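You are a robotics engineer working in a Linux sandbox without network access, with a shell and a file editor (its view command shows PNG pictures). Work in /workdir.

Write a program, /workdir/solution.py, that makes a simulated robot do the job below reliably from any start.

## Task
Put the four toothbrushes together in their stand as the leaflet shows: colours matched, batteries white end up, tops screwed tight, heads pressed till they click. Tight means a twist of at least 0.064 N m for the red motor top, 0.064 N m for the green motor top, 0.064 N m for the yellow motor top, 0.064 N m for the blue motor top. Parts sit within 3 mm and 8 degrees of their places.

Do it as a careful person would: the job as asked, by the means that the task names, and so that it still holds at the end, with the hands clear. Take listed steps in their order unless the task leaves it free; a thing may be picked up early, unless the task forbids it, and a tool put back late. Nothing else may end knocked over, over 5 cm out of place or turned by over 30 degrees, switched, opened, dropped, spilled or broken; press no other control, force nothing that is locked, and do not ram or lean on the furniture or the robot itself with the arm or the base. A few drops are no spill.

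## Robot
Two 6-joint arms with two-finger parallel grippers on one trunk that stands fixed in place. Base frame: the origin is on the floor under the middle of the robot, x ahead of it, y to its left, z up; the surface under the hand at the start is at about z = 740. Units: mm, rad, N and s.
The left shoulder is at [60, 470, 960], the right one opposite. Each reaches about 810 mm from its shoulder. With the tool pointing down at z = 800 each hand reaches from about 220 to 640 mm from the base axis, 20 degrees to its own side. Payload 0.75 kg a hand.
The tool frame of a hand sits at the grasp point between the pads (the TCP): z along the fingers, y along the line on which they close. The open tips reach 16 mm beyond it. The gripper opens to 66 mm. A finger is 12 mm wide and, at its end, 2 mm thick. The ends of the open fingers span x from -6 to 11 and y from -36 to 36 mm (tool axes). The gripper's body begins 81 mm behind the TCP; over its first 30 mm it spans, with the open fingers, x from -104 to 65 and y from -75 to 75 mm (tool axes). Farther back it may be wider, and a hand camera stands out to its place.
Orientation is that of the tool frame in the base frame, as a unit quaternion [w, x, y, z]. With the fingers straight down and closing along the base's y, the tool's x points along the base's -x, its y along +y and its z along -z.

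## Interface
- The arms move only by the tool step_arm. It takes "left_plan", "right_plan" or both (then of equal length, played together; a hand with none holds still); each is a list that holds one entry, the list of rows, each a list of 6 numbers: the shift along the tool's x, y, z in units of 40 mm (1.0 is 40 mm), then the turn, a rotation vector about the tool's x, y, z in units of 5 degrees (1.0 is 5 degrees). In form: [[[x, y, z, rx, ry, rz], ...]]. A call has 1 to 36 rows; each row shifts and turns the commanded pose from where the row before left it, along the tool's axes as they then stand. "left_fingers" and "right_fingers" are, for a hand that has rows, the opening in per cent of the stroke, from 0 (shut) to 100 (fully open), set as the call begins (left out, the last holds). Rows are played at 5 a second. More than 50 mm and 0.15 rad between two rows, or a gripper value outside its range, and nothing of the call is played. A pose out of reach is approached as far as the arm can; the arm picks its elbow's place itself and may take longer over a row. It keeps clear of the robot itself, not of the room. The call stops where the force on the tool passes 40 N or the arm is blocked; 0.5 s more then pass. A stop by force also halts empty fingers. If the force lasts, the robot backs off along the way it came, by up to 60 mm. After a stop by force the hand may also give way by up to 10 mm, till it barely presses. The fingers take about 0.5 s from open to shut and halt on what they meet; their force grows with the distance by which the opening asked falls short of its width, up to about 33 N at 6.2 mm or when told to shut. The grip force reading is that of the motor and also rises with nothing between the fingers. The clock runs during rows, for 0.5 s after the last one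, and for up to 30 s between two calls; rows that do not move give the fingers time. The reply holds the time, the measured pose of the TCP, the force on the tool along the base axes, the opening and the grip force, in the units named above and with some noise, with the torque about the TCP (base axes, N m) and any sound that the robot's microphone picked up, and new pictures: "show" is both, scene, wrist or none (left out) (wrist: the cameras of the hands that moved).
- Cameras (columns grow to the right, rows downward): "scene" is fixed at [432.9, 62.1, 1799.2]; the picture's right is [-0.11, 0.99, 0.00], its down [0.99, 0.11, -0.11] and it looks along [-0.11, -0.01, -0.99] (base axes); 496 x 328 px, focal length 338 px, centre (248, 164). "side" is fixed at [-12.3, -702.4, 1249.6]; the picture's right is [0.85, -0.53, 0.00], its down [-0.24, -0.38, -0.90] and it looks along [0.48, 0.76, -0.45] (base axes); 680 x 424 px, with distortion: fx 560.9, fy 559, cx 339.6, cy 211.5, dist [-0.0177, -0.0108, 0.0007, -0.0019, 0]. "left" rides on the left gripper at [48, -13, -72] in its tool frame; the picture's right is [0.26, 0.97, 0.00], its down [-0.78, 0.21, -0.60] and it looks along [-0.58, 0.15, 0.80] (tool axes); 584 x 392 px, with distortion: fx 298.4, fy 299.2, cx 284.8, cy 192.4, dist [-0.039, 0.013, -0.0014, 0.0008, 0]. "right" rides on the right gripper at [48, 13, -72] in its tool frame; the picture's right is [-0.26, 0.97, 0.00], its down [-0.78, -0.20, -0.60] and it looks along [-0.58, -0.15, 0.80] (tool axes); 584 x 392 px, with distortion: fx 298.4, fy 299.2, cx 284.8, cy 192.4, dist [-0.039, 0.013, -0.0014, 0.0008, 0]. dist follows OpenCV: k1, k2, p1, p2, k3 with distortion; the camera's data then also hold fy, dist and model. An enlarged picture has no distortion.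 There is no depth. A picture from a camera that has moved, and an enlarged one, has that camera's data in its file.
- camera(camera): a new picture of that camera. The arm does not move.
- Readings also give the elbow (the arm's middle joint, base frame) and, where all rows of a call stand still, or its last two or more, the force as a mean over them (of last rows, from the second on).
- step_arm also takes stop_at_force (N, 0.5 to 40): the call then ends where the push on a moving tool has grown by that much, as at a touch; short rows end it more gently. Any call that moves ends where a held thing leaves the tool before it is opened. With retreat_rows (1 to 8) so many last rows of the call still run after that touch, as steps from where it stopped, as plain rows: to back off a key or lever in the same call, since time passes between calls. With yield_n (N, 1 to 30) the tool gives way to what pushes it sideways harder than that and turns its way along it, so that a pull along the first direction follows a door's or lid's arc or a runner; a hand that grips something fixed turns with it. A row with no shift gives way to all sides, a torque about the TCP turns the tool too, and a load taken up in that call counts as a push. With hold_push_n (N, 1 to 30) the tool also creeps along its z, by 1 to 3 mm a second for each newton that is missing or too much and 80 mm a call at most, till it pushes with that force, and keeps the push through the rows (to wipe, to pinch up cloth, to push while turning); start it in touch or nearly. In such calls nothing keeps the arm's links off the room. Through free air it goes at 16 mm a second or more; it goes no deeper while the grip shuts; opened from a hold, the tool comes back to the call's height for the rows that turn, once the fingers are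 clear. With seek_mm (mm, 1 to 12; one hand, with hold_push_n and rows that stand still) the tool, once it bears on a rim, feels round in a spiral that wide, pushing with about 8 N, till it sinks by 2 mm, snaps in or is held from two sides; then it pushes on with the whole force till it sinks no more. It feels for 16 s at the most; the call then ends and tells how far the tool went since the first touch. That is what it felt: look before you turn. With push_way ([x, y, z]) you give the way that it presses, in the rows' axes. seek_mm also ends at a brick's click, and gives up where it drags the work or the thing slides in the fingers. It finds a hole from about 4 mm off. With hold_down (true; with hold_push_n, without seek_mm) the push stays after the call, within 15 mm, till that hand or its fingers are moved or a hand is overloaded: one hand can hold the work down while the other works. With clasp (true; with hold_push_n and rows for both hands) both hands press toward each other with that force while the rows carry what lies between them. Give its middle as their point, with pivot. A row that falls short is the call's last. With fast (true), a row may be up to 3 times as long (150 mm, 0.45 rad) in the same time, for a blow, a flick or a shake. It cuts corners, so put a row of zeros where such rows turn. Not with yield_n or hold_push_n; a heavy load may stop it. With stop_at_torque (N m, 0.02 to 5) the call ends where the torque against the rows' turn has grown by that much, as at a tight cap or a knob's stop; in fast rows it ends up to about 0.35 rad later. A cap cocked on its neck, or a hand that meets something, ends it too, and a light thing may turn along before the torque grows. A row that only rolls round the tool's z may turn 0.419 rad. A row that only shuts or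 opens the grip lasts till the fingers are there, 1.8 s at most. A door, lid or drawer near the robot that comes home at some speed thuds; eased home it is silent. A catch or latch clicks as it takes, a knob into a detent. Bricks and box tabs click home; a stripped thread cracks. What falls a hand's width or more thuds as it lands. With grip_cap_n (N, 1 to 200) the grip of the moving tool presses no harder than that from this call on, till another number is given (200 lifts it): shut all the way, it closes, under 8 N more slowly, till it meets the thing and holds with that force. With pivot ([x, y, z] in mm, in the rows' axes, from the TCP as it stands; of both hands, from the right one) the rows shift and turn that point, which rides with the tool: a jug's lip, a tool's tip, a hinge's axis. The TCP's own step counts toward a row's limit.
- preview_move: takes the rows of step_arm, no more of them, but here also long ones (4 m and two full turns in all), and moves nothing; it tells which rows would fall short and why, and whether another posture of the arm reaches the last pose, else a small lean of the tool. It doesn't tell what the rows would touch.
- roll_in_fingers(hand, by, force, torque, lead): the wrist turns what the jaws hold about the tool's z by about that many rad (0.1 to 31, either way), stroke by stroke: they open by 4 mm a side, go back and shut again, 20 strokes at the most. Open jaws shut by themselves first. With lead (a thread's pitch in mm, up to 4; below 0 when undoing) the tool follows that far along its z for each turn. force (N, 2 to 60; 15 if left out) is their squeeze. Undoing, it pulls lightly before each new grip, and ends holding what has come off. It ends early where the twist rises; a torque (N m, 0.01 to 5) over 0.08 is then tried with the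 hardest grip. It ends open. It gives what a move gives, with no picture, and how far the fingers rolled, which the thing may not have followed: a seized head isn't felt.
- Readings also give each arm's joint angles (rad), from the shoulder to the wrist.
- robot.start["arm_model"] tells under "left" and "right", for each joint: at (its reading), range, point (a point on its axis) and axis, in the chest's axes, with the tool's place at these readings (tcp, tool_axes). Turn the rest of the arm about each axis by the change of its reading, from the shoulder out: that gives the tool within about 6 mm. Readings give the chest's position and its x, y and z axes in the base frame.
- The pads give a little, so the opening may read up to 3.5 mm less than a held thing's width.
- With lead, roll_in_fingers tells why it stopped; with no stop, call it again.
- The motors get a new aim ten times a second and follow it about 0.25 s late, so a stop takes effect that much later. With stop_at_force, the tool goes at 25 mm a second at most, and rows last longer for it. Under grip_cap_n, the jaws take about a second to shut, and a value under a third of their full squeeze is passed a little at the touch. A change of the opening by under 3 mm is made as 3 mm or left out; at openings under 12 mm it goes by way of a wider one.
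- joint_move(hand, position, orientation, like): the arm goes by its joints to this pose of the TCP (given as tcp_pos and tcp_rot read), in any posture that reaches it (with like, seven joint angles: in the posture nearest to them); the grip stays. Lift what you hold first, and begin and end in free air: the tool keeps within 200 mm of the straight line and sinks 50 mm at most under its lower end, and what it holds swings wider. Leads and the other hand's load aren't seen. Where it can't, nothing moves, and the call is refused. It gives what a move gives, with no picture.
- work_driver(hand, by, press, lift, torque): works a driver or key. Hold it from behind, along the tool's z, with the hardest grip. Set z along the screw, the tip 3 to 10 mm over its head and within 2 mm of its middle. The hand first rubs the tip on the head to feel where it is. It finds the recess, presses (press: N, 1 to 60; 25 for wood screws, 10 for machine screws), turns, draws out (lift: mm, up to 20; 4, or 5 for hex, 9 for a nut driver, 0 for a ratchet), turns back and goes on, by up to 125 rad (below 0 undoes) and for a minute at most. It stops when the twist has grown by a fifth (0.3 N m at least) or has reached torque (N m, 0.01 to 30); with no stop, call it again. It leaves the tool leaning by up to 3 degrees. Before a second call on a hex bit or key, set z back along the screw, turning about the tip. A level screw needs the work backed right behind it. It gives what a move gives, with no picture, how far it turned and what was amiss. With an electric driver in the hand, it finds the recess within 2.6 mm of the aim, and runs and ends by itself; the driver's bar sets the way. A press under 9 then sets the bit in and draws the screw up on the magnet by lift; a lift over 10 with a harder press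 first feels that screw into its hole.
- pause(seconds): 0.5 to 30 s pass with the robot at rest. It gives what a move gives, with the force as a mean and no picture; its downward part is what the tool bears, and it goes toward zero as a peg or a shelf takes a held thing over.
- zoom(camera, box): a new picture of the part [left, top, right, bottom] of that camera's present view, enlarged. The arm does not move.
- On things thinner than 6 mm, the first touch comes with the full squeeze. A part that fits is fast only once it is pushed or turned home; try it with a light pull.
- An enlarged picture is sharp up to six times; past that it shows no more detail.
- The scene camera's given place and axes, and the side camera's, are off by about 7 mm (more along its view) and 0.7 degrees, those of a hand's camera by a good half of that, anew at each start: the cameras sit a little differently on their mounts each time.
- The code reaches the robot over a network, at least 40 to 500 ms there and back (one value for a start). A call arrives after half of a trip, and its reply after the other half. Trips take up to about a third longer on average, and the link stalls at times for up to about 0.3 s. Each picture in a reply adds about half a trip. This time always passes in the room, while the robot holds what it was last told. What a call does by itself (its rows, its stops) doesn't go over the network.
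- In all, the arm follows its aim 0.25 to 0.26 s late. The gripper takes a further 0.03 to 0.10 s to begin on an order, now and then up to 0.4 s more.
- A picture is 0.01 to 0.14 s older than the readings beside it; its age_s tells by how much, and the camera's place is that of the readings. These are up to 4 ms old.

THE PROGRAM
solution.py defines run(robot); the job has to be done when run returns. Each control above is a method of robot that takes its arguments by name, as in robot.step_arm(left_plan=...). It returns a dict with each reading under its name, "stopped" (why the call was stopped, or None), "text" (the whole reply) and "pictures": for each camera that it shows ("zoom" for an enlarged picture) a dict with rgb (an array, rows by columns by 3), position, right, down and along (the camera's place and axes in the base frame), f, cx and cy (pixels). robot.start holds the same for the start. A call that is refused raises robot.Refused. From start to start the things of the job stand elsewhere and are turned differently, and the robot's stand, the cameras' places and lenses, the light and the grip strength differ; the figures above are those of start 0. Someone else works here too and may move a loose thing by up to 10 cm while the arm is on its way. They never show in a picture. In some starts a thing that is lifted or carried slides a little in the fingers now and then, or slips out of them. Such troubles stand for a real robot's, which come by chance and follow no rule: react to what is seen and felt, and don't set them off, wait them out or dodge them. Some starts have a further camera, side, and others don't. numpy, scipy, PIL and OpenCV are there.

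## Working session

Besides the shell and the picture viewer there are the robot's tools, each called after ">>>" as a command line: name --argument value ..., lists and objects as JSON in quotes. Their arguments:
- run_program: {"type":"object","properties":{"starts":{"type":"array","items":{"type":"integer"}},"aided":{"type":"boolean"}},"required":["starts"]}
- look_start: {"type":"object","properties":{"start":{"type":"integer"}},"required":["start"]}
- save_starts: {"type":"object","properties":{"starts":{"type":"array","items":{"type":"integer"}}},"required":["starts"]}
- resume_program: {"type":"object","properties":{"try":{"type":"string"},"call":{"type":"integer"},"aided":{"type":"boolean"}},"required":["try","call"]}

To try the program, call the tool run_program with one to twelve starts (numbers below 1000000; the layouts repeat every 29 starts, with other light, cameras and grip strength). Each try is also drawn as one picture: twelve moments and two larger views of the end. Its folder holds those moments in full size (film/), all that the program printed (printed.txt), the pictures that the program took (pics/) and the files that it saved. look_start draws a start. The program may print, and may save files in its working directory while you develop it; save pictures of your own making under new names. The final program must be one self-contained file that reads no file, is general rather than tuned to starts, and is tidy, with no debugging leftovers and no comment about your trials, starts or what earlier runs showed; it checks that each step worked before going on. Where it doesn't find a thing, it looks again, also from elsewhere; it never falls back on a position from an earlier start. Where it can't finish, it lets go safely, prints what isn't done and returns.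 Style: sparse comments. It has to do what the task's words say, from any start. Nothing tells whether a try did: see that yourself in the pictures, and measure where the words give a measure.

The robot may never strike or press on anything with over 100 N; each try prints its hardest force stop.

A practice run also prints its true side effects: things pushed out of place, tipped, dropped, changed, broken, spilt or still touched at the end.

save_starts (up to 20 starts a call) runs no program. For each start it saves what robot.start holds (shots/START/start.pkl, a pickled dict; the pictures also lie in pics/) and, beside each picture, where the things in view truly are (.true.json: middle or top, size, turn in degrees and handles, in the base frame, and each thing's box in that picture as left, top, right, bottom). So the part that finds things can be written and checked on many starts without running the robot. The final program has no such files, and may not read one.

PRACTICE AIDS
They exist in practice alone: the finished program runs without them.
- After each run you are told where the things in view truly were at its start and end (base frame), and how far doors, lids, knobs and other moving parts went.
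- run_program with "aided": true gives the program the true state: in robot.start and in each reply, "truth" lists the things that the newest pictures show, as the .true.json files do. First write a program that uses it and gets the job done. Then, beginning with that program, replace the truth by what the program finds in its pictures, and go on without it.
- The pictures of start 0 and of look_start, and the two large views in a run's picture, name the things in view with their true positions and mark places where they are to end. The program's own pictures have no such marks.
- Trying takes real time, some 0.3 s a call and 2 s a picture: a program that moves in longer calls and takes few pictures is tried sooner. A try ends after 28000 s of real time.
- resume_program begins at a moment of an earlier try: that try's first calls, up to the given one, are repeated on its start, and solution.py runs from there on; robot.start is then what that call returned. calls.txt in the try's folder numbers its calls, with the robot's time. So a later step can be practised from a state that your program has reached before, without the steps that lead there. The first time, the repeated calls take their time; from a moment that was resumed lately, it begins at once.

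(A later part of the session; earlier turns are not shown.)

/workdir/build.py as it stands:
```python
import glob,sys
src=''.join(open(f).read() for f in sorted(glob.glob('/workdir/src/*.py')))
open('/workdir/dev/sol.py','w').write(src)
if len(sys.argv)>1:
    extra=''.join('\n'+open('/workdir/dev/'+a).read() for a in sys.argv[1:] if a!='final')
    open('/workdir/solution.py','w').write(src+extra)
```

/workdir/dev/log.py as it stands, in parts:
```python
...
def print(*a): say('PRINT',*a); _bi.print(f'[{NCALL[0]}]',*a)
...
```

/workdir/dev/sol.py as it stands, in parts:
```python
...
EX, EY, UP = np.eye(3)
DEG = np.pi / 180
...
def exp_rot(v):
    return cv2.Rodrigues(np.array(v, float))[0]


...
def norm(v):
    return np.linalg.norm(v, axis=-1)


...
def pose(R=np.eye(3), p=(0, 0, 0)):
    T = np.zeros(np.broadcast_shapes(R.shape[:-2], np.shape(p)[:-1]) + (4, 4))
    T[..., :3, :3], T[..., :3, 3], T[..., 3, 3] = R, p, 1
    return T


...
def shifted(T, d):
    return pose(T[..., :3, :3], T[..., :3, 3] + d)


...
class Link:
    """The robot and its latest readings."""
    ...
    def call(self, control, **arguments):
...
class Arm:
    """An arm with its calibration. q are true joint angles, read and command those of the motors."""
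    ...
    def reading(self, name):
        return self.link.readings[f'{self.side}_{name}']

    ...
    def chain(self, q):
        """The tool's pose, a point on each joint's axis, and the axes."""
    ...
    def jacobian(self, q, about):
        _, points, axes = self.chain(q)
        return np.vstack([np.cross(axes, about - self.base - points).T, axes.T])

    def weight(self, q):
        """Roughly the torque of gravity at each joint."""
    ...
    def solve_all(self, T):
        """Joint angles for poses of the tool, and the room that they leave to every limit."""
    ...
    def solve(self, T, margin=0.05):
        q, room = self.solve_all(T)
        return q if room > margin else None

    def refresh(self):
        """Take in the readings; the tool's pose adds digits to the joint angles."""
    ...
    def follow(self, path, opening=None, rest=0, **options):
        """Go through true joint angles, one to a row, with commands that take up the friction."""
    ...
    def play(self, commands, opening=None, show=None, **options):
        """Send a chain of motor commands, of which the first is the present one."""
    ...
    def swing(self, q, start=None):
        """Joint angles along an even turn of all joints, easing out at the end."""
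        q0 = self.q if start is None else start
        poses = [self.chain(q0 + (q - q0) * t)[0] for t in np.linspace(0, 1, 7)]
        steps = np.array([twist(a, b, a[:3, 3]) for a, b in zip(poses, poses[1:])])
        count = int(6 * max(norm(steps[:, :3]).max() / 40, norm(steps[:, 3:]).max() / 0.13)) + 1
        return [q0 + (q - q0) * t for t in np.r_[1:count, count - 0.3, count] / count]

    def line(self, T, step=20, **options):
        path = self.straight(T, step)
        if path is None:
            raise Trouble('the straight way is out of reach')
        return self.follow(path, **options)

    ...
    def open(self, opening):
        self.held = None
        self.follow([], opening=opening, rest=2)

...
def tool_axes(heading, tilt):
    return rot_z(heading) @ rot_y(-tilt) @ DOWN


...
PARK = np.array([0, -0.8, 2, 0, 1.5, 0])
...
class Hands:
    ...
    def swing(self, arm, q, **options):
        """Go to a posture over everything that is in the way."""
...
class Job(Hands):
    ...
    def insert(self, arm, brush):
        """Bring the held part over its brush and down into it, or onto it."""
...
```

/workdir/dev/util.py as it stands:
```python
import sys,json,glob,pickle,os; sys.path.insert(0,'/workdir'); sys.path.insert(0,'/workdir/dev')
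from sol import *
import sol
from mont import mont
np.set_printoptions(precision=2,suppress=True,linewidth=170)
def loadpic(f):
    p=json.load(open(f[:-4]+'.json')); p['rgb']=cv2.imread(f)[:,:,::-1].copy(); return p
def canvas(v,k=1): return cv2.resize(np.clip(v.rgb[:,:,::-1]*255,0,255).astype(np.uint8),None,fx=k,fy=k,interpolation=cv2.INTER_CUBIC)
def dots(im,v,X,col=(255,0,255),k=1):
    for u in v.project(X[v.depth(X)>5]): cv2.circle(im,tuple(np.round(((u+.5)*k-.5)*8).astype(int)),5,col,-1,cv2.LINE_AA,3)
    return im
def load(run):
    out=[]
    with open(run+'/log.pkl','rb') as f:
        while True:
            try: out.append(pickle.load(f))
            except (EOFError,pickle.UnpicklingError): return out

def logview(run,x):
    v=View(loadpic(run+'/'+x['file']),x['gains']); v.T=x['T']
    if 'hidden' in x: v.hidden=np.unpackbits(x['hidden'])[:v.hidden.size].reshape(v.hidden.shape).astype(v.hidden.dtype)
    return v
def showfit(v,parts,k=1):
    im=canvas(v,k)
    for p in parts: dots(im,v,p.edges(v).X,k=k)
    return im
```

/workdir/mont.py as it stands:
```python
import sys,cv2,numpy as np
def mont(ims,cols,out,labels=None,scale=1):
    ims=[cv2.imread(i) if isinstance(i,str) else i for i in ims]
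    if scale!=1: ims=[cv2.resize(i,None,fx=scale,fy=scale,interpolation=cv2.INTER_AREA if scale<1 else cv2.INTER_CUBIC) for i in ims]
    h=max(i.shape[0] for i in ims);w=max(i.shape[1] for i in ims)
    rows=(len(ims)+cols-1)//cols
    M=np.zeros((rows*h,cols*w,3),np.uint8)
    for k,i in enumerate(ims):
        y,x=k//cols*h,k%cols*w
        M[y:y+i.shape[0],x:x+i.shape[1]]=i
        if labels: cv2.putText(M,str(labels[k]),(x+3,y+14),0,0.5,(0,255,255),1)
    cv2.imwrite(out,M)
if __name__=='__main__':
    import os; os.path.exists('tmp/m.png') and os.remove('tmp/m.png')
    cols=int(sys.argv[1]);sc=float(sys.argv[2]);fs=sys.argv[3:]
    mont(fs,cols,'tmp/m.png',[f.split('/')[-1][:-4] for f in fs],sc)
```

```bash
cd /workdir && cat > dev/lag.py <<'E'
# lag.py RUN side from to : true commanded joints (from rows) against readings
from util import *
run=glob.glob('/workdir/runs/'+sys.argv[1]+'*')[0]; side=sys.argv[2]; a,b=int(sys.argv[3]),int(sys.argv[4])
L=load(run); st=pickle.load(open('/workdir/shots/0/start.pkl','rb'))
class Lk: readings=st
arm=Arm(Lk,side); C=None; prev=None
for x in L:
    if x['kind']!='call' or x['name']!='step_arm' or side+'_plan' not in x['kw']: continue
    Lk.readings=x['r']; arm.refresh()
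    if C is None: C=arm.T.copy(); prev=arm.read; pc=arm.read; continue
    for row in x['kw'][side+'_plan'][0]: C=C@pose(exp_rot(np.array(row[3:])*5*DEG),np.array(row[:3])*40)
    if x['n']<a-6 : C=arm.T.copy()
    q=arm.solve_all(C)[0]
    if a<=x['n']<=b: print(x['n'],len(x['kw'][side+'_plan'][0]),'dcmd',((q-pc)*1e3).round().astype(int),'dread',((arm.read-prev)*1e3).round(1),'lag',((arm.read-q)*1e3).round().astype(int),'dT',(arm.T[:3,3]-pT).round(1),'w',arm.weight(arm.q)[1].round(1),{k:v for k,v in x['kw'].items() if 'plan' not in k and k not in('show','push_way')})
    prev,pc,pT=arm.read,q,arm.T[:3,3]
E
export OMP_NUM_THREADS=1 OPENBLAS_NUM_THREADS=1; python3 dev/lag.py 027_start5 right 226 239 | cut -c1-220;  python3 dev/lag.py 027_start5 left 371 392 | cut -c1-220
```

```text
226 4 dcmd [  0 -72 -35  25  95 -36] dread [ -0.1 -66.7 -27.9  26.3  96.4 -40. ] lag [ 0  4 -2 -2 -1 -2] dT [-1.3 -0.6 42.1] w 9.2 {}
227 22 dcmd [  261   207  -397   512   251 -1533] dread [  260.3   159.7  -397.3   487.4   250.9 -1524.8] lag [ -1 -43  -2 -27  -1   6] dT [-128.2  203.1   25.5] w 10.0 {}
229 3 dcmd [ 11  34 -30 -22  15  21] dread [ 10.   33.  -19.6 -17.4   6.9  15.1] lag [ -2 -44   8 -23  -9   1] dT [ -2.6   1.8 -14.6] w 10.1 {}
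230 4 dcmd [  0   7   9   5 -13 -11] dread [ 1.1 11.8 -0.3  1.3 -3.1 -7.1] lag [ -1 -40  -1 -27   1   5] dT [-1.   0.1 -7. ] w 10.1 {}
232 2 dcmd [ -8 -67  34  11 -34 -10] dread [ -2.  -17.4  12.4   8.9 -20.9  -6.9] lag [  5  10 -23 -29  15   8] dT [1.9 2.3 7.8] w 10.1 {}
233 2 dcmd [ 0 61 10  0 -5  0] dread [ -0.5   5.   27.5   2.  -21.1  -3.1] lag [  4 -46  -5 -27  -2   5] dT [ -1.7  -2.5 -11.5] w 10.1 {}
234 2 dcmd [ -3 -54 -12   0   7   0] dread [ -1.5  -0.4 -12.2   3.4  14.1  -1.8] lag [  5   7  -6 -24   6   3] dT [0.3 0.2 3.9] w 10.1 {}
235 2 dcmd [ 1 55  9 -1 -7  0] dread [  0.1   2.5  11.2  -1.6 -12.4   1.7] lag [  3 -45  -3 -24   0   5] dT [-0.  -0.8 -4.9] w 10.1 {}
236 2 dcmd [ -1 -55 -12   0   7   0] dread [-1.7 -1.7 -9.5  0.7  5.8 -3.5] lag [  3   8  -1 -23  -1   1] dT [1.6 0.6 4.1] w 10.1 {}
237 2 dcmd [ 4  0 10  0  1  2] dread [ 0.2 -7.4  5.6  1.2 -0.4 -0. ] lag [  0   1  -5 -22  -3  -1] dT [-0.6 -0.2  2.7] w 10.1 {}
238 2 dcmd [ 2 48  4 -1 -8  1] dread [ 0.   7.4  0.  -1.1 -0.1 -0.1] lag [ -2 -40  -9 -22   5  -2] dT [-0.4 -0.7 -4.6] w 10.1 {}
239 14 dcmd [0 0 0 0 0 0] dread [  0.2  35.2  29.6   7.5 -67.9 -14.4] lag [ -2  -5  21 -15 -63 -16] dT [  0.7   1.1 -28.5] w 10.1 {'hold_push_n': 2.5}
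371 4 dcmd [  0 -69 -43   9 103 -17] dread [ -0.2 -67.5 -32.2   8.  104.6 -16.2] lag [ 1 47  2 -4 -4  1] dT [-0.1  1.2 43.6] w 9.0 {}
372 10 dcmd [-214   79 -293  134  223 -738] dread [-215.5   34.1 -291.   136.9  221.2 -743.5] lag [ 0  2  4 -1 -6 -4] dT [97.7 29.9 65.9] w 9.4 {}
374 2 dcmd [-1 19 -9  0  1  7] dread [  0.3  21.5 -13.6   0.1   4.2   5.8] lag [ 2  4 -1 -1 -3 -5] dT [ 0.6 -1.  -8.1] w 9.5 {}
375 4 dcmd [ -2   2  28   0 -27 -11] dread [ -2.3   1.2  15.8  -0.1 -22.9  -2. ] lag [  2   4 -13  -2   1   3] dT [ 1.5  0.4 -5.1] w 9.5 {}
377 3 dcmd [  8 -56  24 -10 -20   7] dread [  2.4  -6.7  16.3  -4.4 -15.6  -7.3] lag [ -4  53 -22   4   6 -11] dT [-0.7 -0.  -0.9] w 9.5 {}
378 2 dcmd [ 0 51  7  0 -3  5] dread [ 0.6  8.8  9.8 -1.3 -3.5 10.2] lag [ -3  10 -19   2   5  -6] dT [-1.6  1.7 -8.2] w 9.5 {}
379 2 dcmd [  0 -53 -14   0   6  -7] dread [ -0.3 -17.6  -1.1   1.9  -0.2  -6.9] lag [-3 46 -6  4 -1 -6] dT [ 0.8 -1.2 10.6] w 9.5 {}
380 2 dcmd [  0  55  15   1 -11   9] dread [  0.2   8.4  18.4   0.  -16.2   7.1] lag [-3 -1 -2  4 -7 -7] dT [ -1.3   1.4 -10.4] w 9.5 {}
381 2 dcmd [  0 -51 -17  -2   8  -8] dread [ 0.5 -4.7 -8.1 -5.1  7.5 -1.3] lag [-3 46  6  1 -7 -1] dT [ 1.1 -0.3  5.2] w 9.5 {}
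382 2 dcmd [ 0 50  1  6 -6  0] dread [-0.3  5.2 -0.5  7.2 -2.4 -2. ] lag [-3  1  5  2 -3 -3] dT [-0.7 -0.9 -2.8] w 9.5 {}
383 2 dcmd [  0 -50  -4  -6   7   0] dread [ 0.  -5.6 -3.  -3.9  2.3 -3.5] lag [-3 45  6  5 -8 -6] dT [ 1.  -0.1  4.2] w 9.5 {}
384 15 dcmd [0 0 0 0 0 0] dread [  0.8  -2.1  32.8  -0.4 -79.2  -0.2] lag [ -2  43  39   4 -87  -7] dT [ 4.4 -6.  -6.5] w 9.5 {'hold_push_n': 2.5}
385 3 dcmd [  0  -7 -35   0  40   0] dread [ -0.   -1.1 -11.2   0.   37.2   0.1] lag [ -2  49  63   4 -90  -6] dT [-2.8  3.4  2.8] w 9.5 {}
386 3 dcmd [  0  49 -45   0  75   5] dread [  0.   31.1 -51.9  -1.   76.8   9.1] lag [ -2  31  56   3 -88  -3] dT [-2.6  3.5 -3.7] w 9.6 {}
387 5 dcmd [  0 -65   8   3 -14 -10] dread [ -0.2 -31.4  10.7  -0.3 -11.6  -9.4] lag [ -3  65  58  -1 -85  -2] dT [ 1.2 -1.2 15.1] w 9.5 {}
389 5 dcmd [ -4  52  24   4 -17  10] dread [ -1.8  16.1  13.6   5.3 -16.4   4.2] lag [ -1  29  48   0 -85  -8] dT [ -0.7   0.9 -13.3] w 9.5 {}
390 2 dcmd [  0 -42 -31   0  15   0] dread [ -0.8  -2.4 -10.2   0.3   8.9   5.1] lag [ -1  68  69   1 -91  -3] dT [ 0.9 -0.5  4.5] w 9.5 {}
391 15 dcmd [0 0 0 0 0 0] dread [ -0.5  -2.2  28.   -0.  -67.9  -0. ] lag [  -2   66   97    1 -158   -3] dT [ 4.4 -4.8 -5.4] w 9.5 {'hold_push_n': 2.5}
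392 3 dcmd [0 0 0 0 0 0] dread [  0.4 -18.5  43.6  -0.1 -59.4  -7.3] lag [  -2   47  140    1 -218  -10] dT [ 1.  -1.5 -1.2] w 9.4 {'hold_push_n': 4, 'seek_mm': 2.5}
```

```bash
cd /workdir && cat > dev/lag2.py <<'E'
from util import *
st=pickle.load(open('/workdir/shots/0/start.pkl','rb'))
class Lk: readings=st
def table(run,side):
    L=load(run); arm=Arm(Lk,side); C=None; out=[]; valid=False
    for x in L:
        if x['kind']!='call' or x['name']!='step_arm' or side+'_plan' not in x['kw']: continue
        Lk.readings=x['r']; arm.refresh()
        if C is None: C=arm.T.copy(); prev=arm.read; seg=0; continue
        for row in x['kw'][side+'_plan'][0]: C=C@pose(exp_rot(np.array(row[3:])*5*DEG),np.array(row[:3])*40)
        if 'hold_push_n' in x['kw'] or x['r']['stopped']:
            C=arm.T.copy(); seg+=1; valid=bool(x['r']['stopped'])
        q=arm.solve_all(C)[0]; J=arm.jacobian(arm.q,arm.T[:3,3])
        tau=J.T@np.r_[np.array(arm.reading('wrist_force'))/1000,arm.reading('wrist_torque')]
        d=np.linalg.norm(arm.chain(arm.q)[1][3]-arm.shoulder)
        out.append(dict(n=x['n'],seg=seg,valid=valid,lag=(arm.read-q)*1e3,tau=tau,dq=(arm.read-prev)*1e3,q=arm.read,w=arm.weight(arm.q),margin=605.85-d,rows=len(x['kw'][side+'_plan'][0]),kw=x['kw']))
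        prev=arm.read
    Lk.readings=st
    return out
if __name__=='__main__':
    run=glob.glob('/workdir/runs/'+sys.argv[1]+'*')[0]
    for o in table(run,sys.argv[2]):
        if int(sys.argv[3])<=o['n']<=int(sys.argv[4]): print(o['n'],o['seg'],o['rows'],'dq',o['dq'].round().astype(int),'lag',o['lag'].round().astype(int),'tau',o['tau'].round(2),'w',o['w'][1:3].round(1),'m',round(o['margin']))
E
export OMP_NUM_THREADS=1 OPENBLAS_NUM_THREADS=1; python3 dev/lag2.py 027_start5 right 16 62 | cut -c1-220;  python3 dev/lag2.py 027_start5 right 226 239; python3 dev/lag2.py 027_start5 left 371 384
```

```text
17 0 22 dq [1186 1076 -489 -228 -459 1243] lag [  3  -3  19 -21  -3  12] tau [-0.31  0.87  2.54  0.03  1.43 -0.03] w [7.1 4. ] m 127
18 0 13 dq [-141  268 -339  118  115  694] lag [  6  -5  17 -21  -3   5] tau [ 0.27  1.36  3.41  0.17  2.14 -0.03] w [8.6 4. ] m 71
19 0 21 dq [  -43   -68   132    25     9 -1970] lag [  6  -8   9 -21  -5   7] tau [ 0.3  -1.45 -1.22  0.07 -0.21  0.02] w [8.2 4. ] m 91
20 0 12 dq [ -69 -217  596  511 -749   71] lag [  2  -8   5 -25  -9   8] tau [ 0.8  -2.   -1.92  0.2  -0.31 -0.06] w [6.7 3.7] m 208
21 0 25 dq [  291   715 -1301  -892   979  2620] lag [ -1  -9  34 -18 -17   1] tau [-0.2  -1.12 -0.17 -0.15  0.61 -0.01] w [10.2  3.9] m 12
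22 0 27 dq [ -106  -209   287   313  -167 -2733] lag [  4  -9  17 -20  -5   2] tau [-0.07 -1.68 -1.31 -0.12 -0.35  0.01] w [9.7 4.1] m 36
23 0 11 dq [  91 -522  677  157 -174 -122] lag [  6  -7  10 -29  -4  15] tau [ 0.22 -1.15 -1.09  0.15 -0.22  0.02] w [6.9 4. ] m 137
24 0 11 dq [ -53  223 -466  -58  507  577] lag [  8  -9  26 -20 -11   1] tau [ 0.42  0.94  2.98  0.12  2.07 -0.01] w [8.1 3.9] m 61
25 0 18 dq [  44 -317  541  -82 -202 1718] lag [  5  -9  11 -19  -6   5] tau [-0.4  -0.78 -0.49 -0.13  0.18  0.05] w [6.  3.7] m 152
26 0 12 dq [ -350   -39   -29   147   107 -1241] lag [  7  -9  14 -18  -7  10] tau [ 0.34  0.74  2.76  0.04  1.38 -0.01] w [5.9 3.8] m 146
27 0 12 dq [-315  -75  211  -27 -465 -948] lag [  4 -16   4 -15  -3   2] tau [-0.18 -0.81 -0.93 -0.04 -0.13  0.01] w [5.5 4. ] m 190
28 0 14 dq [ 422  277 -361 -384  264 1501] lag [  2  -6  16 -14  -4   7] tau [-1.28  0.62  2.91  0.07  1.8   0.02] w [7.2 3.8] m 118
29 0 18 dq [ -953 -1131   541   377   220 -1389] lag [-12 -24   5   5  -8 -13] tau [ 0.29 -0.51 -0.23  0.32  0.03  0.05] w [0.1 4. ] m 231
44 0 22 dq [  410  1709 -1167   110  -159 -1032] lag [ -2 -11   2 -16  -2   1] tau [-0.77 -1.51 -0.69 -0.15  0.16 -0.03] w [9.9 3.9] m 31
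46 0 2 dq [ 10 -20  -1 -10  29 -76] lag [-3 35 11 -8 -8  5] tau [-0.21  2.12  0.44 -0.09 -0.77  0.02] w [9.8 3.9] m 31
47 0 6 dq [ 12  72  18  -4 -80 -14] lag [ -5  -4 -13 -12  10  -2] tau [-0.15 -1.72 -1.11 -0.   -0.16  0.  ] w [10.   3.8] m 32
48 0 2 dq [ 3 -8  2 -1 -8 12] lag [ -2  44  -2 -15   3  -2] tau [-0.05  1.97  0.67 -0.07 -0.41  0.01] w [10.   3.8] m 33
49 0 2 dq [ 0 -5  5  2 -2  0] lag [  1  39  -8 -14  -3   6] tau [-0.28 -0.87 -3.56 -0.01 -3.14 -0.  ] w [10.   3.8] m 33
50 0 2 dq [-1  1 15  2 -9 -9] lag [  1  -9   3 -12  -7   0] tau [ 0.54 -0.58  0.83  0.11  1.03 -0.02] w [9.9 3.8] m 35
51 0 3 dq [ -1  18 -21   0   4   0] lag [  0  -3  -1 -12   5 -10] tau [ 0.04  2.18  3.83 -0.21  2.67 -0.05] w [10.   3.8] m 33
52 0 3 dq [ 0  2 -3 -2  0  7] lag [  0  -1  -4 -14   5  -3] tau [-0.13 -0.33  1.15 -0.01  1.39  0.02] w [10.   3.8] m 32
53 0 4 dq [ -1 -49 -67  -2 115  16] lag [  1  45  -4  -8   7 -10] tau [0.38 3.   1.66 0.03 0.06 0.  ] w [9.9 3.9] m 26
54 0 16 dq [ 487 -171  281 -146 -220 1134] lag [  0  -6  10 -20  -5  -1] tau [ 0.57  0.8   1.73  0.14  1.1  -0.03] w [9.4 3.9] m 56
56 0 1 dq [  0  25 -46  11  54  -3] lag [  5  -9  24 -30 -13  11] tau [ 0.02  1.08  3.4  -0.02  2.49 -0.  ] w [9.5 3.9] m 51
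57 0 4 dq [ -3  15  -3  12  -3 -14] lag [  4  -3   7 -24   3   4] tau [ 0.38 -0.69  0.44  0.1   0.86  0.01] w [9.5 3.9] m 50
59 0 2 dq [-3  1  0  0 -9  5] lag [  1  -4   3 -18   2  -2] tau [ 0.01 -1.37 -0.95  0.02 -0.14 -0.02] w [9.5 3.9] m 50
60 0 2 dq [ 2  4  0 -2  0  2] lag [ -2  -2   0 -20   3   8] tau [ 0.17 -0.53  0.13  0.07  0.42  0.  ] w [9.5 3.9] m 50
61 0 2 dq [ 0  0  5  0 -2 -2] lag [ -2  -2   3 -20   1   8] tau [-0.49 -1.65 -1.64 -0.12 -0.62  0.03] w [9.5 3.9] m 51
62 1 14 dq [  1  36  36   0 -78   0] lag [0 0 0 0 0 0] tau [-0.17 -6.1  -3.17 -0.03  0.07  0.05] w [9.6 3.8] m 55
226 1 4 dq [  0 -67 -28  26  96 -40] lag [ 1 54  8  4 -9 -3] tau [0.09 2.73 1.48 0.2  0.03 0.01] w [9.2 3.9] m 78
227 1 22 dq [  260   160  -397   487   251 -1525] lag [ -1   0  15  -5 -10  -3] tau [-0.11 -0.75  0.38 -0.08  0.86 -0.  ] w [10.   4.1] m 30
229 1 3 dq [ 10  33 -20 -17   7  15] lag [ -2  -1  26  -1 -19  -8] tau [ 0.65  1.89  3.95 -0.05  3.06  0.01] w [10.1  4. ] m 28
230 1 4 dq [ 1 12  0  1 -3 -7] lag [-1  3 16 -5 -8 -4] tau [ 0.59  1.43  3.5  -0.11  2.84 -0.03] w [10.1  4. ] m 28
232 1 2 dq [ -2 -17  12   9 -21  -7] lag [ 4 53 -6 -7  5 -1] tau [-0.28 -0.8  -3.69  0.13 -3.28  0.01] w [10.1  4. ] m 29
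233 1 2 dq [ -1   5  28   2 -21  -3] lag [  5  -2  10  -5 -11  -4] tau [ 0.08 -1.66 -1.46  0.23 -0.56  0.02] w [10.1  4. ] m 32
234 1 2 dq [ -1   0 -12   3  14  -2] lag [ 5 51 11 -2 -4 -6] tau [ 0.78  3.    1.82  0.04  0.32 -0.  ] w [10.1  4. ] m 30
235 1 2 dq [  0   3  11  -2 -12   2] lag [ 4 -1 12 -2 -9 -5] tau [ 0.31 -0.33  1.62  0.03  1.7   0.01] w [10.1  4. ] m 31
236 1 2 dq [ -2  -2 -10   1   6  -4] lag [  3  52  16  -1 -10  -8] tau [ 0.48  3.51  2.15 -0.16  0.39 -0.04] w [10.1  4. ] m 31
237 1 2 dq [ 0 -7  6  1  0  0] lag [  0  45  11   0 -12 -10] tau [ 0.16  0.08 -1.85  0.06 -1.98 -0.04] w [10.1  4. ] m 31
238 1 2 dq [ 0  7  0 -1  0  0] lag [ -2   4   7   0  -4 -11] tau [-0.33 -0.65 -0.1  -0.05  0.24  0.02] w [10.1  4. ] m 31
239 2 14 dq [  0  35  30   8 -68 -14] lag [0 0 0 0 0 0] tau [-0.52 -5.7  -2.55  0.15  0.12  0.  ] w [10.1  4. ] m 34
371 17 4 dq [  0 -68 -32   8 105 -16] lag [  3  35   2 -11   2   8] tau [-0.1   2.14  1.18  0.01 -0.02 -0.01] w [9.  3.7] m 83
372 17 10 dq [-216   34 -291  137  221 -744] lag [  2 -12   6  -6  -2   1] tau [ 0.21  1.88  3.97  0.08  2.75 -0.02] w [9.4 4. ] m 44
374 17 2 dq [  0  22 -14   0   4   6] lag [  3 -10   2  -6   1   0] tau [ 0.4   1.4   3.4   0.16  2.47 -0.02] w [9.5 4. ] m 42
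375 17 4 dq [ -2   1  16   0 -23  -2] lag [  3 -11 -10  -6   5   8] tau [ 0.01 -1.49 -1.3   0.01 -0.41  0.02] w [9.5 4. ] m 44
377 17 3 dq [  2  -7  16  -4 -16  -7] lag [ -2  39 -19  -1  10  -6] tau [-0.57 -0.87 -3.74 -0.15 -2.95 -0.02] w [9.5 4. ] m 46
378 17 2 dq [ 1  9 10 -1 -3 10] lag [ -2  -4 -15  -2   9  -1] tau [-0.02 -0.29  1.46  0.04  1.38  0.01] w [9.5 4. ] m 47
379 17 2 dq [  0 -18  -1   2   0  -7] lag [-2 32 -4 -1  4 -1] tau [ 0.25  0.23 -1.92  0.03 -1.79 -0.01] w [9.5 4. ] m 47
380 17 2 dq [  0   8  18   0 -16   7] lag [ -2 -15   1  -1  -3  -2] tau [ 0.16 -1.44 -1.28  0.06 -0.4   0.  ] w [9.5 4. ] m 49
381 17 2 dq [ 1 -5 -8 -5  7 -1] lag [-1 32  8 -4 -2  4] tau [-0.11  2.64  1.55  0.02  0.1   0.02] w [9.5 4. ] m 48
382 17 2 dq [ 0  5  0  7 -2 -2] lag [ -2 -14   8  -3   1   2] tau [ 0.48  0.98  2.78  0.11  2.11 -0.01] w [9.5 4. ] m 48
383 17 2 dq [ 0 -6 -3 -4  2 -4] lag [-2 32  8  0 -3 -1] tau [ 0.51  1.3   0.12  0.24 -0.5   0.04] w [9.5 4. ] m 48
384 18 15 dq [  1  -2  33   0 -79   0] lag [0 0 0 0 0 0] tau [-0.08 -3.79 -3.37  0.01 -1.34  0.  ] w [9.5 4. ] m 52
```

```bash
cd /workdir && cat > tmp/z.py <<'E'
import sys; sys.path.insert(0,'/workdir/dev')
from lag2 import *
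for run in ('027_start5','027_start0'):
  for side in ('left','right'):
    for o in table('/workdir/runs/'+run,side):
        rows=np.array(o['kw'][side+'_plan'][0])
        if np.abs(rows).max()<1e-3 and 'hold_push_n' not in o['kw']: print(o['n'],side[0],len(rows),o['dq'].round(1),round(o['margin']),o['kw'].get(side+'_fingers'))
E
export OMP_NUM_THREADS=1 OPENBLAS_NUM_THREADS=1; python3 tmp/z.py | head -40; ./lv 027_start0 105 118; ls runs | tr '\n' ' '
```

```text
85 l 3 [-0.2  0.5 -0.  -0.8  1.7  0. ] 140 0.0
95 l 2 [12.7 -1.4  7.7  8.5  7.6  1.8] 82 54.242424242424235
104 l 3 [-0.1  3.4 -0.1  3.9  0.2  1.2] 75 0.0
132 l 2 [ 0.2  5.6 -0.2 -0.  -1.9 -0.3] 76 54.242424242424235
191 l 3 [-0.  -0.1  1.5  1.2 -2.2  4.9] 86 0.0
210 l 2 [-0.   0.4 -1.7  0.1  0.8 -0. ] 60 54.242424242424235
295 l 3 [-1.   0.6  0.8 -0.1 -1.3 -0.2] 221 0.0
319 l 2 [ 1.2 -0.8 -0.4  1.5  0.2  0.2] 59 36.666666666666664
328 l 3 [0.3 1.3 0.1 0.  0.2 0.1] 221 0.0
357 l 2 [-0.1 -0.1 -0.1  1.6 -0.  -0.1] 83 36.666666666666664
370 l 3 [ 0.  -1.3  0.4  0.   0.2  6. ] 88 0.0
404 l 2 [-0.1  8.3  1.7 -0.  -1.8  0.1] 69 36.666666666666664
52 r 3 [ 0.   1.6 -3.  -2.  -0.   6.8] 32 0.0
63 r 2 [-0.1 -0.2 -0.2  1.9 -0.1 -0.2] 55 54.242424242424235
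225 r 3 [-0.3 -4.   1.5  2.6 -3.3 -0.3] 82 0.0
240 r 2 [-0.1 -0.5 -0.1  0.4  3.3  0.1] 34 54.242424242424235
250 r 3 [-0.1  1.9 -0.2  6.1  1.9 -3.9] 153 0.0
285 r 2 [ 0.1 -0.4 -0.1  1.2 -0.  -0.1] 65 36.666666666666664
420 r 3 [-0.5  0.9  0.9  0.  -2.3 -0.1] 114 0.0
432 r 2 [-0.2 -0.1 -0.1  3.6 -0.1  0.1] 61 54.54545454545455
155 l 3 [-1.8 -0.4 -1.8  2.1  0.3 -3. ] 70 0.0
189 l 2 [ -1.6   1.4   1.1  12.1  -1.4 -11.1] 185 54.242424242424235
204 l 3 [-0.1 -1.3  0.5  0.3  2.3  0.2] 142 0.0
216 l 2 [-0.  -0.4  1.5 -0.  -3.2 -0.1] 68 54.242424242424235
53 r 3 [ 1.9 -7.1 13.1 -3.2 -6.9  2.3] 50 0.0
122 r 2 [-0.3  1.9  0.3 -6.8 -6.   4.2] 236 54.242424242424235
129 r 3 [ 0.1  0.4  1.2 -0.8 -0.9  1. ] 150 0.0
139 r 2 [ 6.6 13.4 -0.  -5.6  4.2  0.1] 86 54.242424242424235
227 r 3 [  5.6   0.7   0.6 -11.5   0.1   2.1] 118 0.0
265 r 3 [ 0.3  0.7  1.  -7.  -2.3  5.2] 230 0.0
293 r 2 [ -0.3   0.2   9.9  -0.3 -10.3   3.7] 17 54.242424242424235
326 r 3 [ 0.3  1.8  0.2 -3.6  0.5 -0.3] 39 0.0
327 r 2 [-0.5  0.1  3.2  0.4 -4.9 -0.1] 40 43.03030303030303
340 r 3 [ 0.1 -1.2 -0.2  0.4 -0.8  0. ] 39 0.0
341 r 2 [-0.  -1.4  0.1 -0.2 -2.3 -0. ] 39 13.636363636363637
354 r 3 [-0.6  0.2  0.1  0.6 -3.  -0.1] 39 0.0
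355 r 2 [ 0.1  0.5 -5.  -0.3  5.   0. ] 38 42.42424242424242
366 r 3 [ 0.3  0.2  0.2 -3.4 -1.8 -0.3] 34 0.0
367 r 2 [-0.2  0.7 -1.3  5.   0.4  0.3] 34 43.03030303030303
[105 313s]   view 132_right innov [-0.1  0.2  0.1] nudge [-0.3  0.   0.5]
[106 313s]   held foot [ 2.1  0.  -2.3] turn [ 0.1  2.5 -0. ] [0.93]
[112 321s]   settle [-2.4 -0.3 -2.9] -> [ 0.1  0.3 -1. ] miss 0.14 n 5
[113 325s]   bear 2.50  moved [ 8.1  5.8 -2.6] foot [445.3 -79.2  29.5] F [2.7, 4.5, 9.2] Tq [-0.26, 0.22, -0.05]
[114 342s]    > ['the right tool went since the first touch: [-1.9, -6.8, -1.8]']
[114 342s]   bear 4 4 moved [-1.8 -6.6 -1.9] foot [443.1 -85.9  27.6] F [-6.9, -5.4, 1.0] Tq [0.2, -0.1, -0.02]
[115 344s]   !! insert the blue handle does not go in
[115 344s]  !! mount the blue handle does not go in
[115 344s] PRINT Trying again: the blue handle does not go in.
[115 344s] let_go
[116 345s]  put_away
[116 345s]   set_down
[117 348s]    view 146_right unlocated
[118 348s]    held foot [ 2.6  0.5 -1.7] turn [-0.7  2.7  0.1] [0.95]
002_start1 004_start0 005_start0 005_start29 006_start0 006_start29 006_start58 006_start87 007_start0 007_start1 008_start5 008_start6 009_start5 010_start5 011_start5 012_start5 013_start5 014_start5 015_start5 016_start5 017_start5 018_start5 019_start5 020_start5 021_start5 022_start5 023_start5 024_start1 024_start10 024_start14 024_start16 024_start18 024_start2 024_start20 024_start21 024_start22 024_start25 024_start7 024_start8 025_start5 026_start5 027_start0 027_start5 
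```

```bash
cd /workdir && cat > dev/p1.py <<'E'
def run(robot):
    np.set_printoptions(precision=1,suppress=True,linewidth=200)
    link=Link(robot); arms=[Arm(link,s) for s in('left','right')]; f=open('out.txt','w')
    for a in arms: a.follow(a.swing(PARK))
    arm=arms[1]
    def note(tag):
        arm.refresh(); print(tag,'q',(arm.read-q0)*1e3,'T',arm.T[:3,3]-T0[:3,3],'F',np.array(arm.reading('wrist_force')),file=f,flush=True)
    for tilt in (10,40):
        T=pose(tool_axes(50*DEG,tilt*DEG),(440,-36,930))
        arm.follow(arm.swing(arm.solve(shifted(T,50*UP)))); arm.line(T,8,rest=2); q0,T0=arm.read,arm.T
        print('tilt',tilt,'margin',605.85-norm(arm.chain(arm.q)[1][3]-arm.shoulder),file=f)
        for k in range(8): link.call('step_arm',right_plan=[[[0.]*6]]); note('z1')
        for k in range(6): link.call('step_arm',right_plan=[[[0.]*6]*8]); note('z8')
        for k in range(6): link.call('pause',seconds=1); note('pa')
        for k in range(10):
            link.call('step_arm',right_plan=[[list(-arm.T[2,:3]*1.5/40)+[0.]*3]]); note('d1.5')
        arm.command=arm.solve_all(shifted(arm.chain(arm.command)[0],-15*UP+arm.base))[0]
        c=arm.command+np.array([0,-0.022,0,0,0,0]); arm.play([arm.command,c]); note('centre')
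        for k in range(8): link.call('step_arm',right_plan=[[[0.]*6]*2]); note('z2')
E
python3 build.py p1.py
```

```text
(no output)
```

>>> run_program --starts '[5]'

```text
start 5: the program ran to its end; ended at 114 s after 84 calls; force stops 0; side effects: none; picture: runs/028_start5/film.png
truly, at the start (base frame, mm): red brush handle middle [455.0, 293.0, 790.0], turned -90.0 degrees; purple battery middle [390.0, 351.0, 775.0], turned 71.0 degrees; red name ring middle [329.0, 187.0, 754.0], turned 79.0 degrees; green brush handle middle [584.0, 336.0, 780.0], turned 56.0 degrees; purple battery middle [355.0, 275.0, 775.0], turned -173.0 degrees; green name ring middle [290.0, 342.0, 744.0], turned 89.0 degrees; yellow brush handle middle [568.0, -181.0, 780.0], turned -109.0 degrees; purple battery middle [338.0, -2.0, 775.0], turned -130.0 degrees; yellow name ring middle [413.0, -185.0, 754.0], turned -3.0 degrees; blue brush handle middle [594.0, -229.0, 780.0], turned 161.0 degrees; purple battery middle [421.0, -230.0, 775.0], turned 78.0 degrees; blue name ring middle [398.0, -278.0, 744.0], turned -32.0 degrees; red motor top middle [486.0, 422.0, 753.0], turned 89.0 degrees; white brush head middle [513.0, 233.0, 784.0], turned -90.0 degrees; green motor top middle [455.0, 233.0, 790.0], turned -90.0 degrees; white brush head middle [513.0, 293.0, 784.0], turned -90.0 degrees
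truly, at the end (base frame, mm): red brush handle middle [455.0, 293.0, 790.0], turned -90.0 degrees; purple battery middle [390.0, 351.0, 775.0], turned 71.0 degrees; red name ring middle [329.0, 187.0, 754.0], turned 79.0 degrees; green brush handle middle [584.0, 336.0, 780.0], turned 56.0 degrees; purple battery middle [355.0, 275.0, 775.0], turned -173.0 degrees; green name ring middle [290.0, 342.0, 744.0], turned 89.0 degrees; yellow brush handle middle [568.0, -181.0, 780.0], turned -109.0 degrees; purple battery middle [338.0, -2.0, 775.0], turned -130.0 degrees; yellow name ring middle [413.0, -185.0, 754.0], turned -3.0 degrees; blue brush handle middle [594.0, -229.0, 780.0], turned 161.0 degrees; purple battery middle [421.0, -230.0, 775.0], turned 78.0 degrees; blue name ring middle [398.0, -278.0, 744.0], turned -32.0 degrees; red motor top middle [486.0, 422.0, 753.0], turned 89.0 degrees; white brush head middle [513.0, 233.0, 784.0], turned -90.0 degrees; green motor top middle [455.0, 233.0, 790.0], turned -90.0 degrees; white brush head middle [513.0, 293.0, 784.0], turned -90.0 degrees
```

```bash
cd /workdir && cat runs/028_start5/out.txt
```

```text
tilt 10 margin 38.09848549859714
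z1 q [-0.1 -0.9  0.6 -0.   0.  -0. ] T [-0.  -0.1  0.3] F [7.  8.1 1.1]
z1 q [-0.2 -1.7  1.7  0.1 -0.7 -0. ] T [-0.  -0.2  0.4] F [6.1 6.8 0.5]
z1 q [-0.3 -1.8  1.7  0.1 -0.6 -0. ] T [-0.  -0.2  0.5] F [7.3 8.6 0.8]
z1 q [-0.3 -2.1  1.6  0.1 -0.6 -0. ] T [-0.  -0.2  0.7] F [6.3 7.9 0. ]
z1 q [-0.4 -3.   2.1  0.1 -0.6 -0.1] T [ 0.  -0.4  1. ] F [6.4 7.1 0.7]
z1 q [-0.4 -3.1  2.1  0.1 -0.5 -0.1] T [ 0.  -0.4  1.1] F [6.5 7.  0.7]
z1 q [-0.6 -3.4  1.9 -0.1 -0.7 -0.1] T [ 0.1 -0.4  1.3] F [5.4 6.8 1.1]
z1 q [-0.6 -3.6  1.9 -0.1 -0.6 -0.1] T [ 0.2 -0.4  1.5] F [5.5 6.3 1.1]
z8 q [-0.8 -5.   3.7 -0.2 -2.4 -0.1] T [ 0.2 -0.5  1.7] F [ 8.9 10.   1.2]
z8 q [-1.5 -6.3  5.8  0.2 -2.8  0.1] T [ 0.3 -1.   1.8] F [7.8 8.7 2. ]
z8 q [-1.7 -6.6  5.7  0.  -2.8  0. ] T [ 0.4 -1.   2. ] F [7.6 7.6 1. ]
z8 q [-1.7 -8.5  6.6  0.  -2.8  0. ] T [ 0.3 -1.1  2.8] F [4.6 7.2 1. ]
z8 q [-1.7 -9.   6.9  0.  -4.1  0. ] T [ 0.4 -1.   3. ] F [ 4.6  6.  -0.4]
z8 q [ -1.6 -10.    7.4   0.2  -4.4   0. ] T [ 0.4 -0.9  3.5] F [4.3 6.5 0.1]
pa q [ -1.5 -10.3   7.3   0.1  -4.3   1.7] T [ 0.3 -0.9  3.7] F [5.1 5.5 0.3]
pa q [ -1.8 -11.6   8.7  -0.   -4.7   1.6] T [ 0.4 -1.2  3.9] F [ 4.5  5.3 -0.3]
pa q [ -1.9 -12.    8.7  -0.   -4.5   1.6] T [ 0.4 -1.2  4.2] F [ 4.6  4.  -0.6]
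pa q [ -1.9 -12.3   8.4  -0.   -4.5   1.6] T [ 0.4 -1.2  4.5] F [ 3.4  4.6 -0.8]
pa q [ -2.  -13.4   8.8  -0.1  -4.7   1.9] T [ 0.5 -1.2  5. ] F [ 3.5  4.7 -0.6]
pa q [ -2.4 -13.6   8.6   1.4  -4.7   1.8] T [ 0.5 -1.2  5.1] F [ 4.   3.9 -1.1]
d1.5 q [ -2.4 -13.7   8.6   1.4  -4.7   1.8] T [ 0.5 -1.2  5.2] F [1.8 2.4 0. ]
d1.5 q [ -2.6 -13.7   9.    1.4  -9.4   1.7] T [ 1.1 -0.6  5.2] F [5.7 7.6 2.2]
d1.5 q [ -2.5 -14.1  12.4   1.2 -12.9   1.7] T [ 1.  -0.6  4.5] F [5.9 8.6 1.7]
d1.5 q [ -2.4 -13.9  16.    1.6 -19.2   1.8] T [ 1.2 -0.2  3.4] F [5.4 8.7 1.7]
d1.5 q [ -2.9 -14.7  25.1   1.1 -25.    1.7] T [ 1. -1.  1.] F [7.7 9.5 2. ]
d1.5 q [ -3.  -15.1  27.8   1.4 -28.9   1.7] T [ 1.1 -0.9  0.4] F [6.9 7.5 1.9]
d1.5 q [ -2.9 -15.4  29.7   1.3 -31.9   1.7] T [ 1.3 -0.7  0.1] F [5.9 6.5 2.3]
d1.5 q [ -2.9 -15.3  30.2   1.5 -35.4   1.7] T [ 1.6 -0.3  0. ] F [5.4 6.1 2.6]
d1.5 q [ -2.6 -15.3  42.3   1.6 -44.2   1.7] T [ 0.9 -0.8 -3.7] F [6.5 8.  2.2]
d1.5 q [ -2.7 -15.1  44.    1.4 -47.6   1.7] T [ 1.1 -0.7 -4.3] F [5.5 7.4 3. ]
centre q [ -2.7 -15.8  45.7   1.4 -49.4   1.7] T [ 1.1 -0.7 -4.4] F [ 7.7  7.9 -1. ]
z2 q [ -2.8 -16.1  45.5   1.5 -49.7   1.7] T [ 1.2 -0.6 -4.1] F [ 7.2  8.  -0.4]
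z2 q [ -2.6 -17.3  46.2   1.6 -49.4   1.7] T [ 1.  -0.7 -3.7] F [ 6.5  8.3 -0.7]
z2 q [ -2.2 -17.5  46.2   0.1 -49.3   1.9] T [ 1.1 -0.7 -3.5] F [ 7.1  6.9 -1.1]
z2 q [ -2.2 -18.3  46.4   0.1 -49.2   1.9] T [ 1.  -0.7 -3.2] F [ 7.1  6.6 -0.5]
z2 q [ -2.2 -18.9  46.9   0.1 -49.3   1.9] T [ 0.9 -0.8 -3. ] F [ 5.8  7.4 -1.2]
z2 q [ -2.  -19.3  46.8   0.  -49.4   1.9] T [ 0.9 -0.7 -2.7] F [ 5.5  6.1 -0.4]
z2 q [ -2.  -20.2  47.3   0.  -49.4   1.9] T [ 0.9 -0.8 -2.4] F [ 5.   6.8 -1. ]
z2 q [ -2.2 -20.6  47.   -0.  -49.4   1.9] T [ 1.  -0.8 -2.1] F [ 5.   5.5 -1.3]
tilt 40 margin 139.35056422591168
z1 q [ 0.  -0.   0.8  0.  -0.2 -0. ] T [-0.1 -0.1 -0.3] F [ 0.4 -0.3  3.6]
z1 q [ 0.1  0.3  0.8  0.  -0.3  0. ] T [-0.2 -0.1 -0.5] F [ 0.3 -0.9  2.1]
z1 q [ 0.2  0.7  1.  -0.1  0.  -0. ] T [-0.3 -0.2 -0.8] F [0.7 0.  2.7]
z1 q [ 0.4  0.5  1.5 -0.1  0.2 -0. ] T [-0.5 -0.2 -0.9] F [-0.5 -0.2  3.3]
z1 q [ 0.5  0.1  2.7 -0.  -0.2  0. ] T [-0.7 -0.4 -1.2] F [-1.1 -1.1  2.2]
z1 q [ 0.5  1.1  2.3 -0.  -0.3  0. ] T [-0.6 -0.3 -1.5] F [-0.5 -1.   2.3]
z1 q [ 0.6  1.4  2.5 -0.  -0.4  0. ] T [-0.7 -0.3 -1.8] F [-0.4 -0.9  2.5]
z1 q [ 0.7  1.7  3.1  0.1 -1.7  0.1] T [-0.7 -0.2 -2. ] F [-0.6 -0.9  2.4]
z8 q [ 1.   2.2  3.3  0.2 -1.8  0.1] T [-0.9 -0.2 -2.4] F [ 0.  -0.7  1.9]
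z8 q [ 1.6  3.4  3.  -0.2 -1.9 -0.1] T [-1.1  0.1 -2.9] F [-2.1 -1.4  1.7]
z8 q [ 1.6  3.2  4.6 -0.1 -2.  -0. ] T [-1.4 -0.2 -3.5] F [-1.7 -0.3  0.5]
z8 q [ 1.8  3.6  4.8  0.2 -2.2  0. ] T [-1.5 -0.2 -3.7] F [-0.5 -0.7  1.6]
z8 q [ 1.5  4.   4.7  1.8 -2.1 -0.2] T [-1.5 -0.2 -3.9] F [-1.9 -0.1  0.8]
z8 q [ 1.6  4.8  4.7  1.9 -2.2 -0.2] T [-1.6 -0.1 -4.3] F [-0.3 -0.7  1. ]
pa q [ 1.6  4.9  4.8  2.2 -2.2 -1.9] T [-1.6 -0.2 -4.5] F [-1.7 -1.3  1.3]
pa q [ 1.6  5.2  4.9  2.2 -2.2 -1.9] T [-1.6 -0.2 -4.6] F [-0.9  0.   1.4]
pa q [ 1.6  5.4  5.   2.2 -2.2 -1.9] T [-1.6 -0.2 -4.8] F [-1.1 -1.5  0.6]
pa q [ 1.7  5.4  5.2  1.8 -1.8 -2.2] T [-1.7 -0.3 -5. ] F [-0.8 -0.2  1.5]
pa q [ 1.6  6.8  4.8  1.8 -2.  -2.2] T [-1.6 -0.2 -5.6] F [-0.8 -0.9  1.6]
pa q [ 1.6  7.   4.8  1.8 -2.1 -2.2] T [-1.7 -0.3 -5.7] F [-1.3 -1.2  0.7]
d1.5 q [  1.6   7.1   8.5   6.9 -15.8  -4.1] T [-1.2  0.8 -5.5] F [1.3 1.2 3.1]
d1.5 q [  1.7   7.    9.6   8.6 -18.3  -5.3] T [-1.3  1.  -5.5] F [0.4 0.9 2.4]
d1.5 q [  1.6   7.1  12.9   8.6 -22.9  -5.3] T [-1.3  0.7 -6.3] F [-0.3  0.4  3.2]
d1.5 q [  1.7   7.5  15.1   8.8 -28.3  -5.1] T [-1.3  0.9 -6.7] F [1.8 1.7 3.5]
d1.5 q [  1.4   7.2  19.1  10.7 -33.1  -7.1] T [-1.5  0.6 -7.5] F [1.5 1.8 3. ]
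d1.5 q [  1.3  11.   19.7  10.9 -35.2  -7. ] T [-1.4  0.5 -9.7] F [-0.7  0.3  3.6]
d1.5 q [  0.7  14.2  19.9  12.8 -40.2  -9.3] T [ -0.9   0.8 -10.9] F [-0.1  0.4  2.6]
d1.5 q [  0.6  15.8  23.7  12.9 -47.4  -9.2] T [ -0.8   0.7 -12.5] F [1.4 2.  3.1]
d1.5 q [  0.6  15.8  25.4  12.9 -49.5  -9.2] T [ -1.    0.6 -12.9] F [0.6 0.9 4.2]
d1.5 q [  1.   19.4  27.1  12.8 -55.7  -9.5] T [ -0.9   0.9 -14.8] F [0.  1.3 4. ]
centre q [  0.8  19.5  27.7   0.1 -53.8  -0. ] T [ -0.4  -0.2 -15.4] F [ 1.   0.6 -0.6]
z2 q [  1.   19.4  27.7  -0.1 -53.7  -0.3] T [ -0.5  -0.1 -15.3] F [ 0.8  0.1 -1.1]
z2 q [  1.7  19.4  27.7  -0.2 -53.8  -0.2] T [ -0.8   0.1 -15.3] F [ 1.4  0.6 -1.5]
z2 q [  1.7  19.2  27.5  -0.2 -52.9  -0.2] T [ -0.8   0.1 -15.2] F [0.9 0.6 0.2]
z2 q [  1.8  19.1  27.6  -0.2 -52.9  -0.2] T [ -0.9   0.1 -15.2] F [ 0.5  0.3 -1. ]
z2 q [  2.   19.2  27.5  -1.  -52.9  -0. ] T [ -0.9   0.1 -15.2] F [ 1.   0.5 -0.7]
z2 q [  2.1  19.   27.5  -0.9 -52.8   0. ] T [ -0.9   0.2 -15.2] F [ 1.4  0.6 -0.7]
z2 q [  2.1  19.4  27.3  -0.9 -53.    0. ] T [ -0.9   0.2 -15.3] F [ 0.4  0.3 -0.4]
z2 q [  2.2  19.4  27.2  -1.2 -53.   -0.3] T [ -0.9   0.3 -15.2] F [ 1.3 -0.3 -0.2]
```

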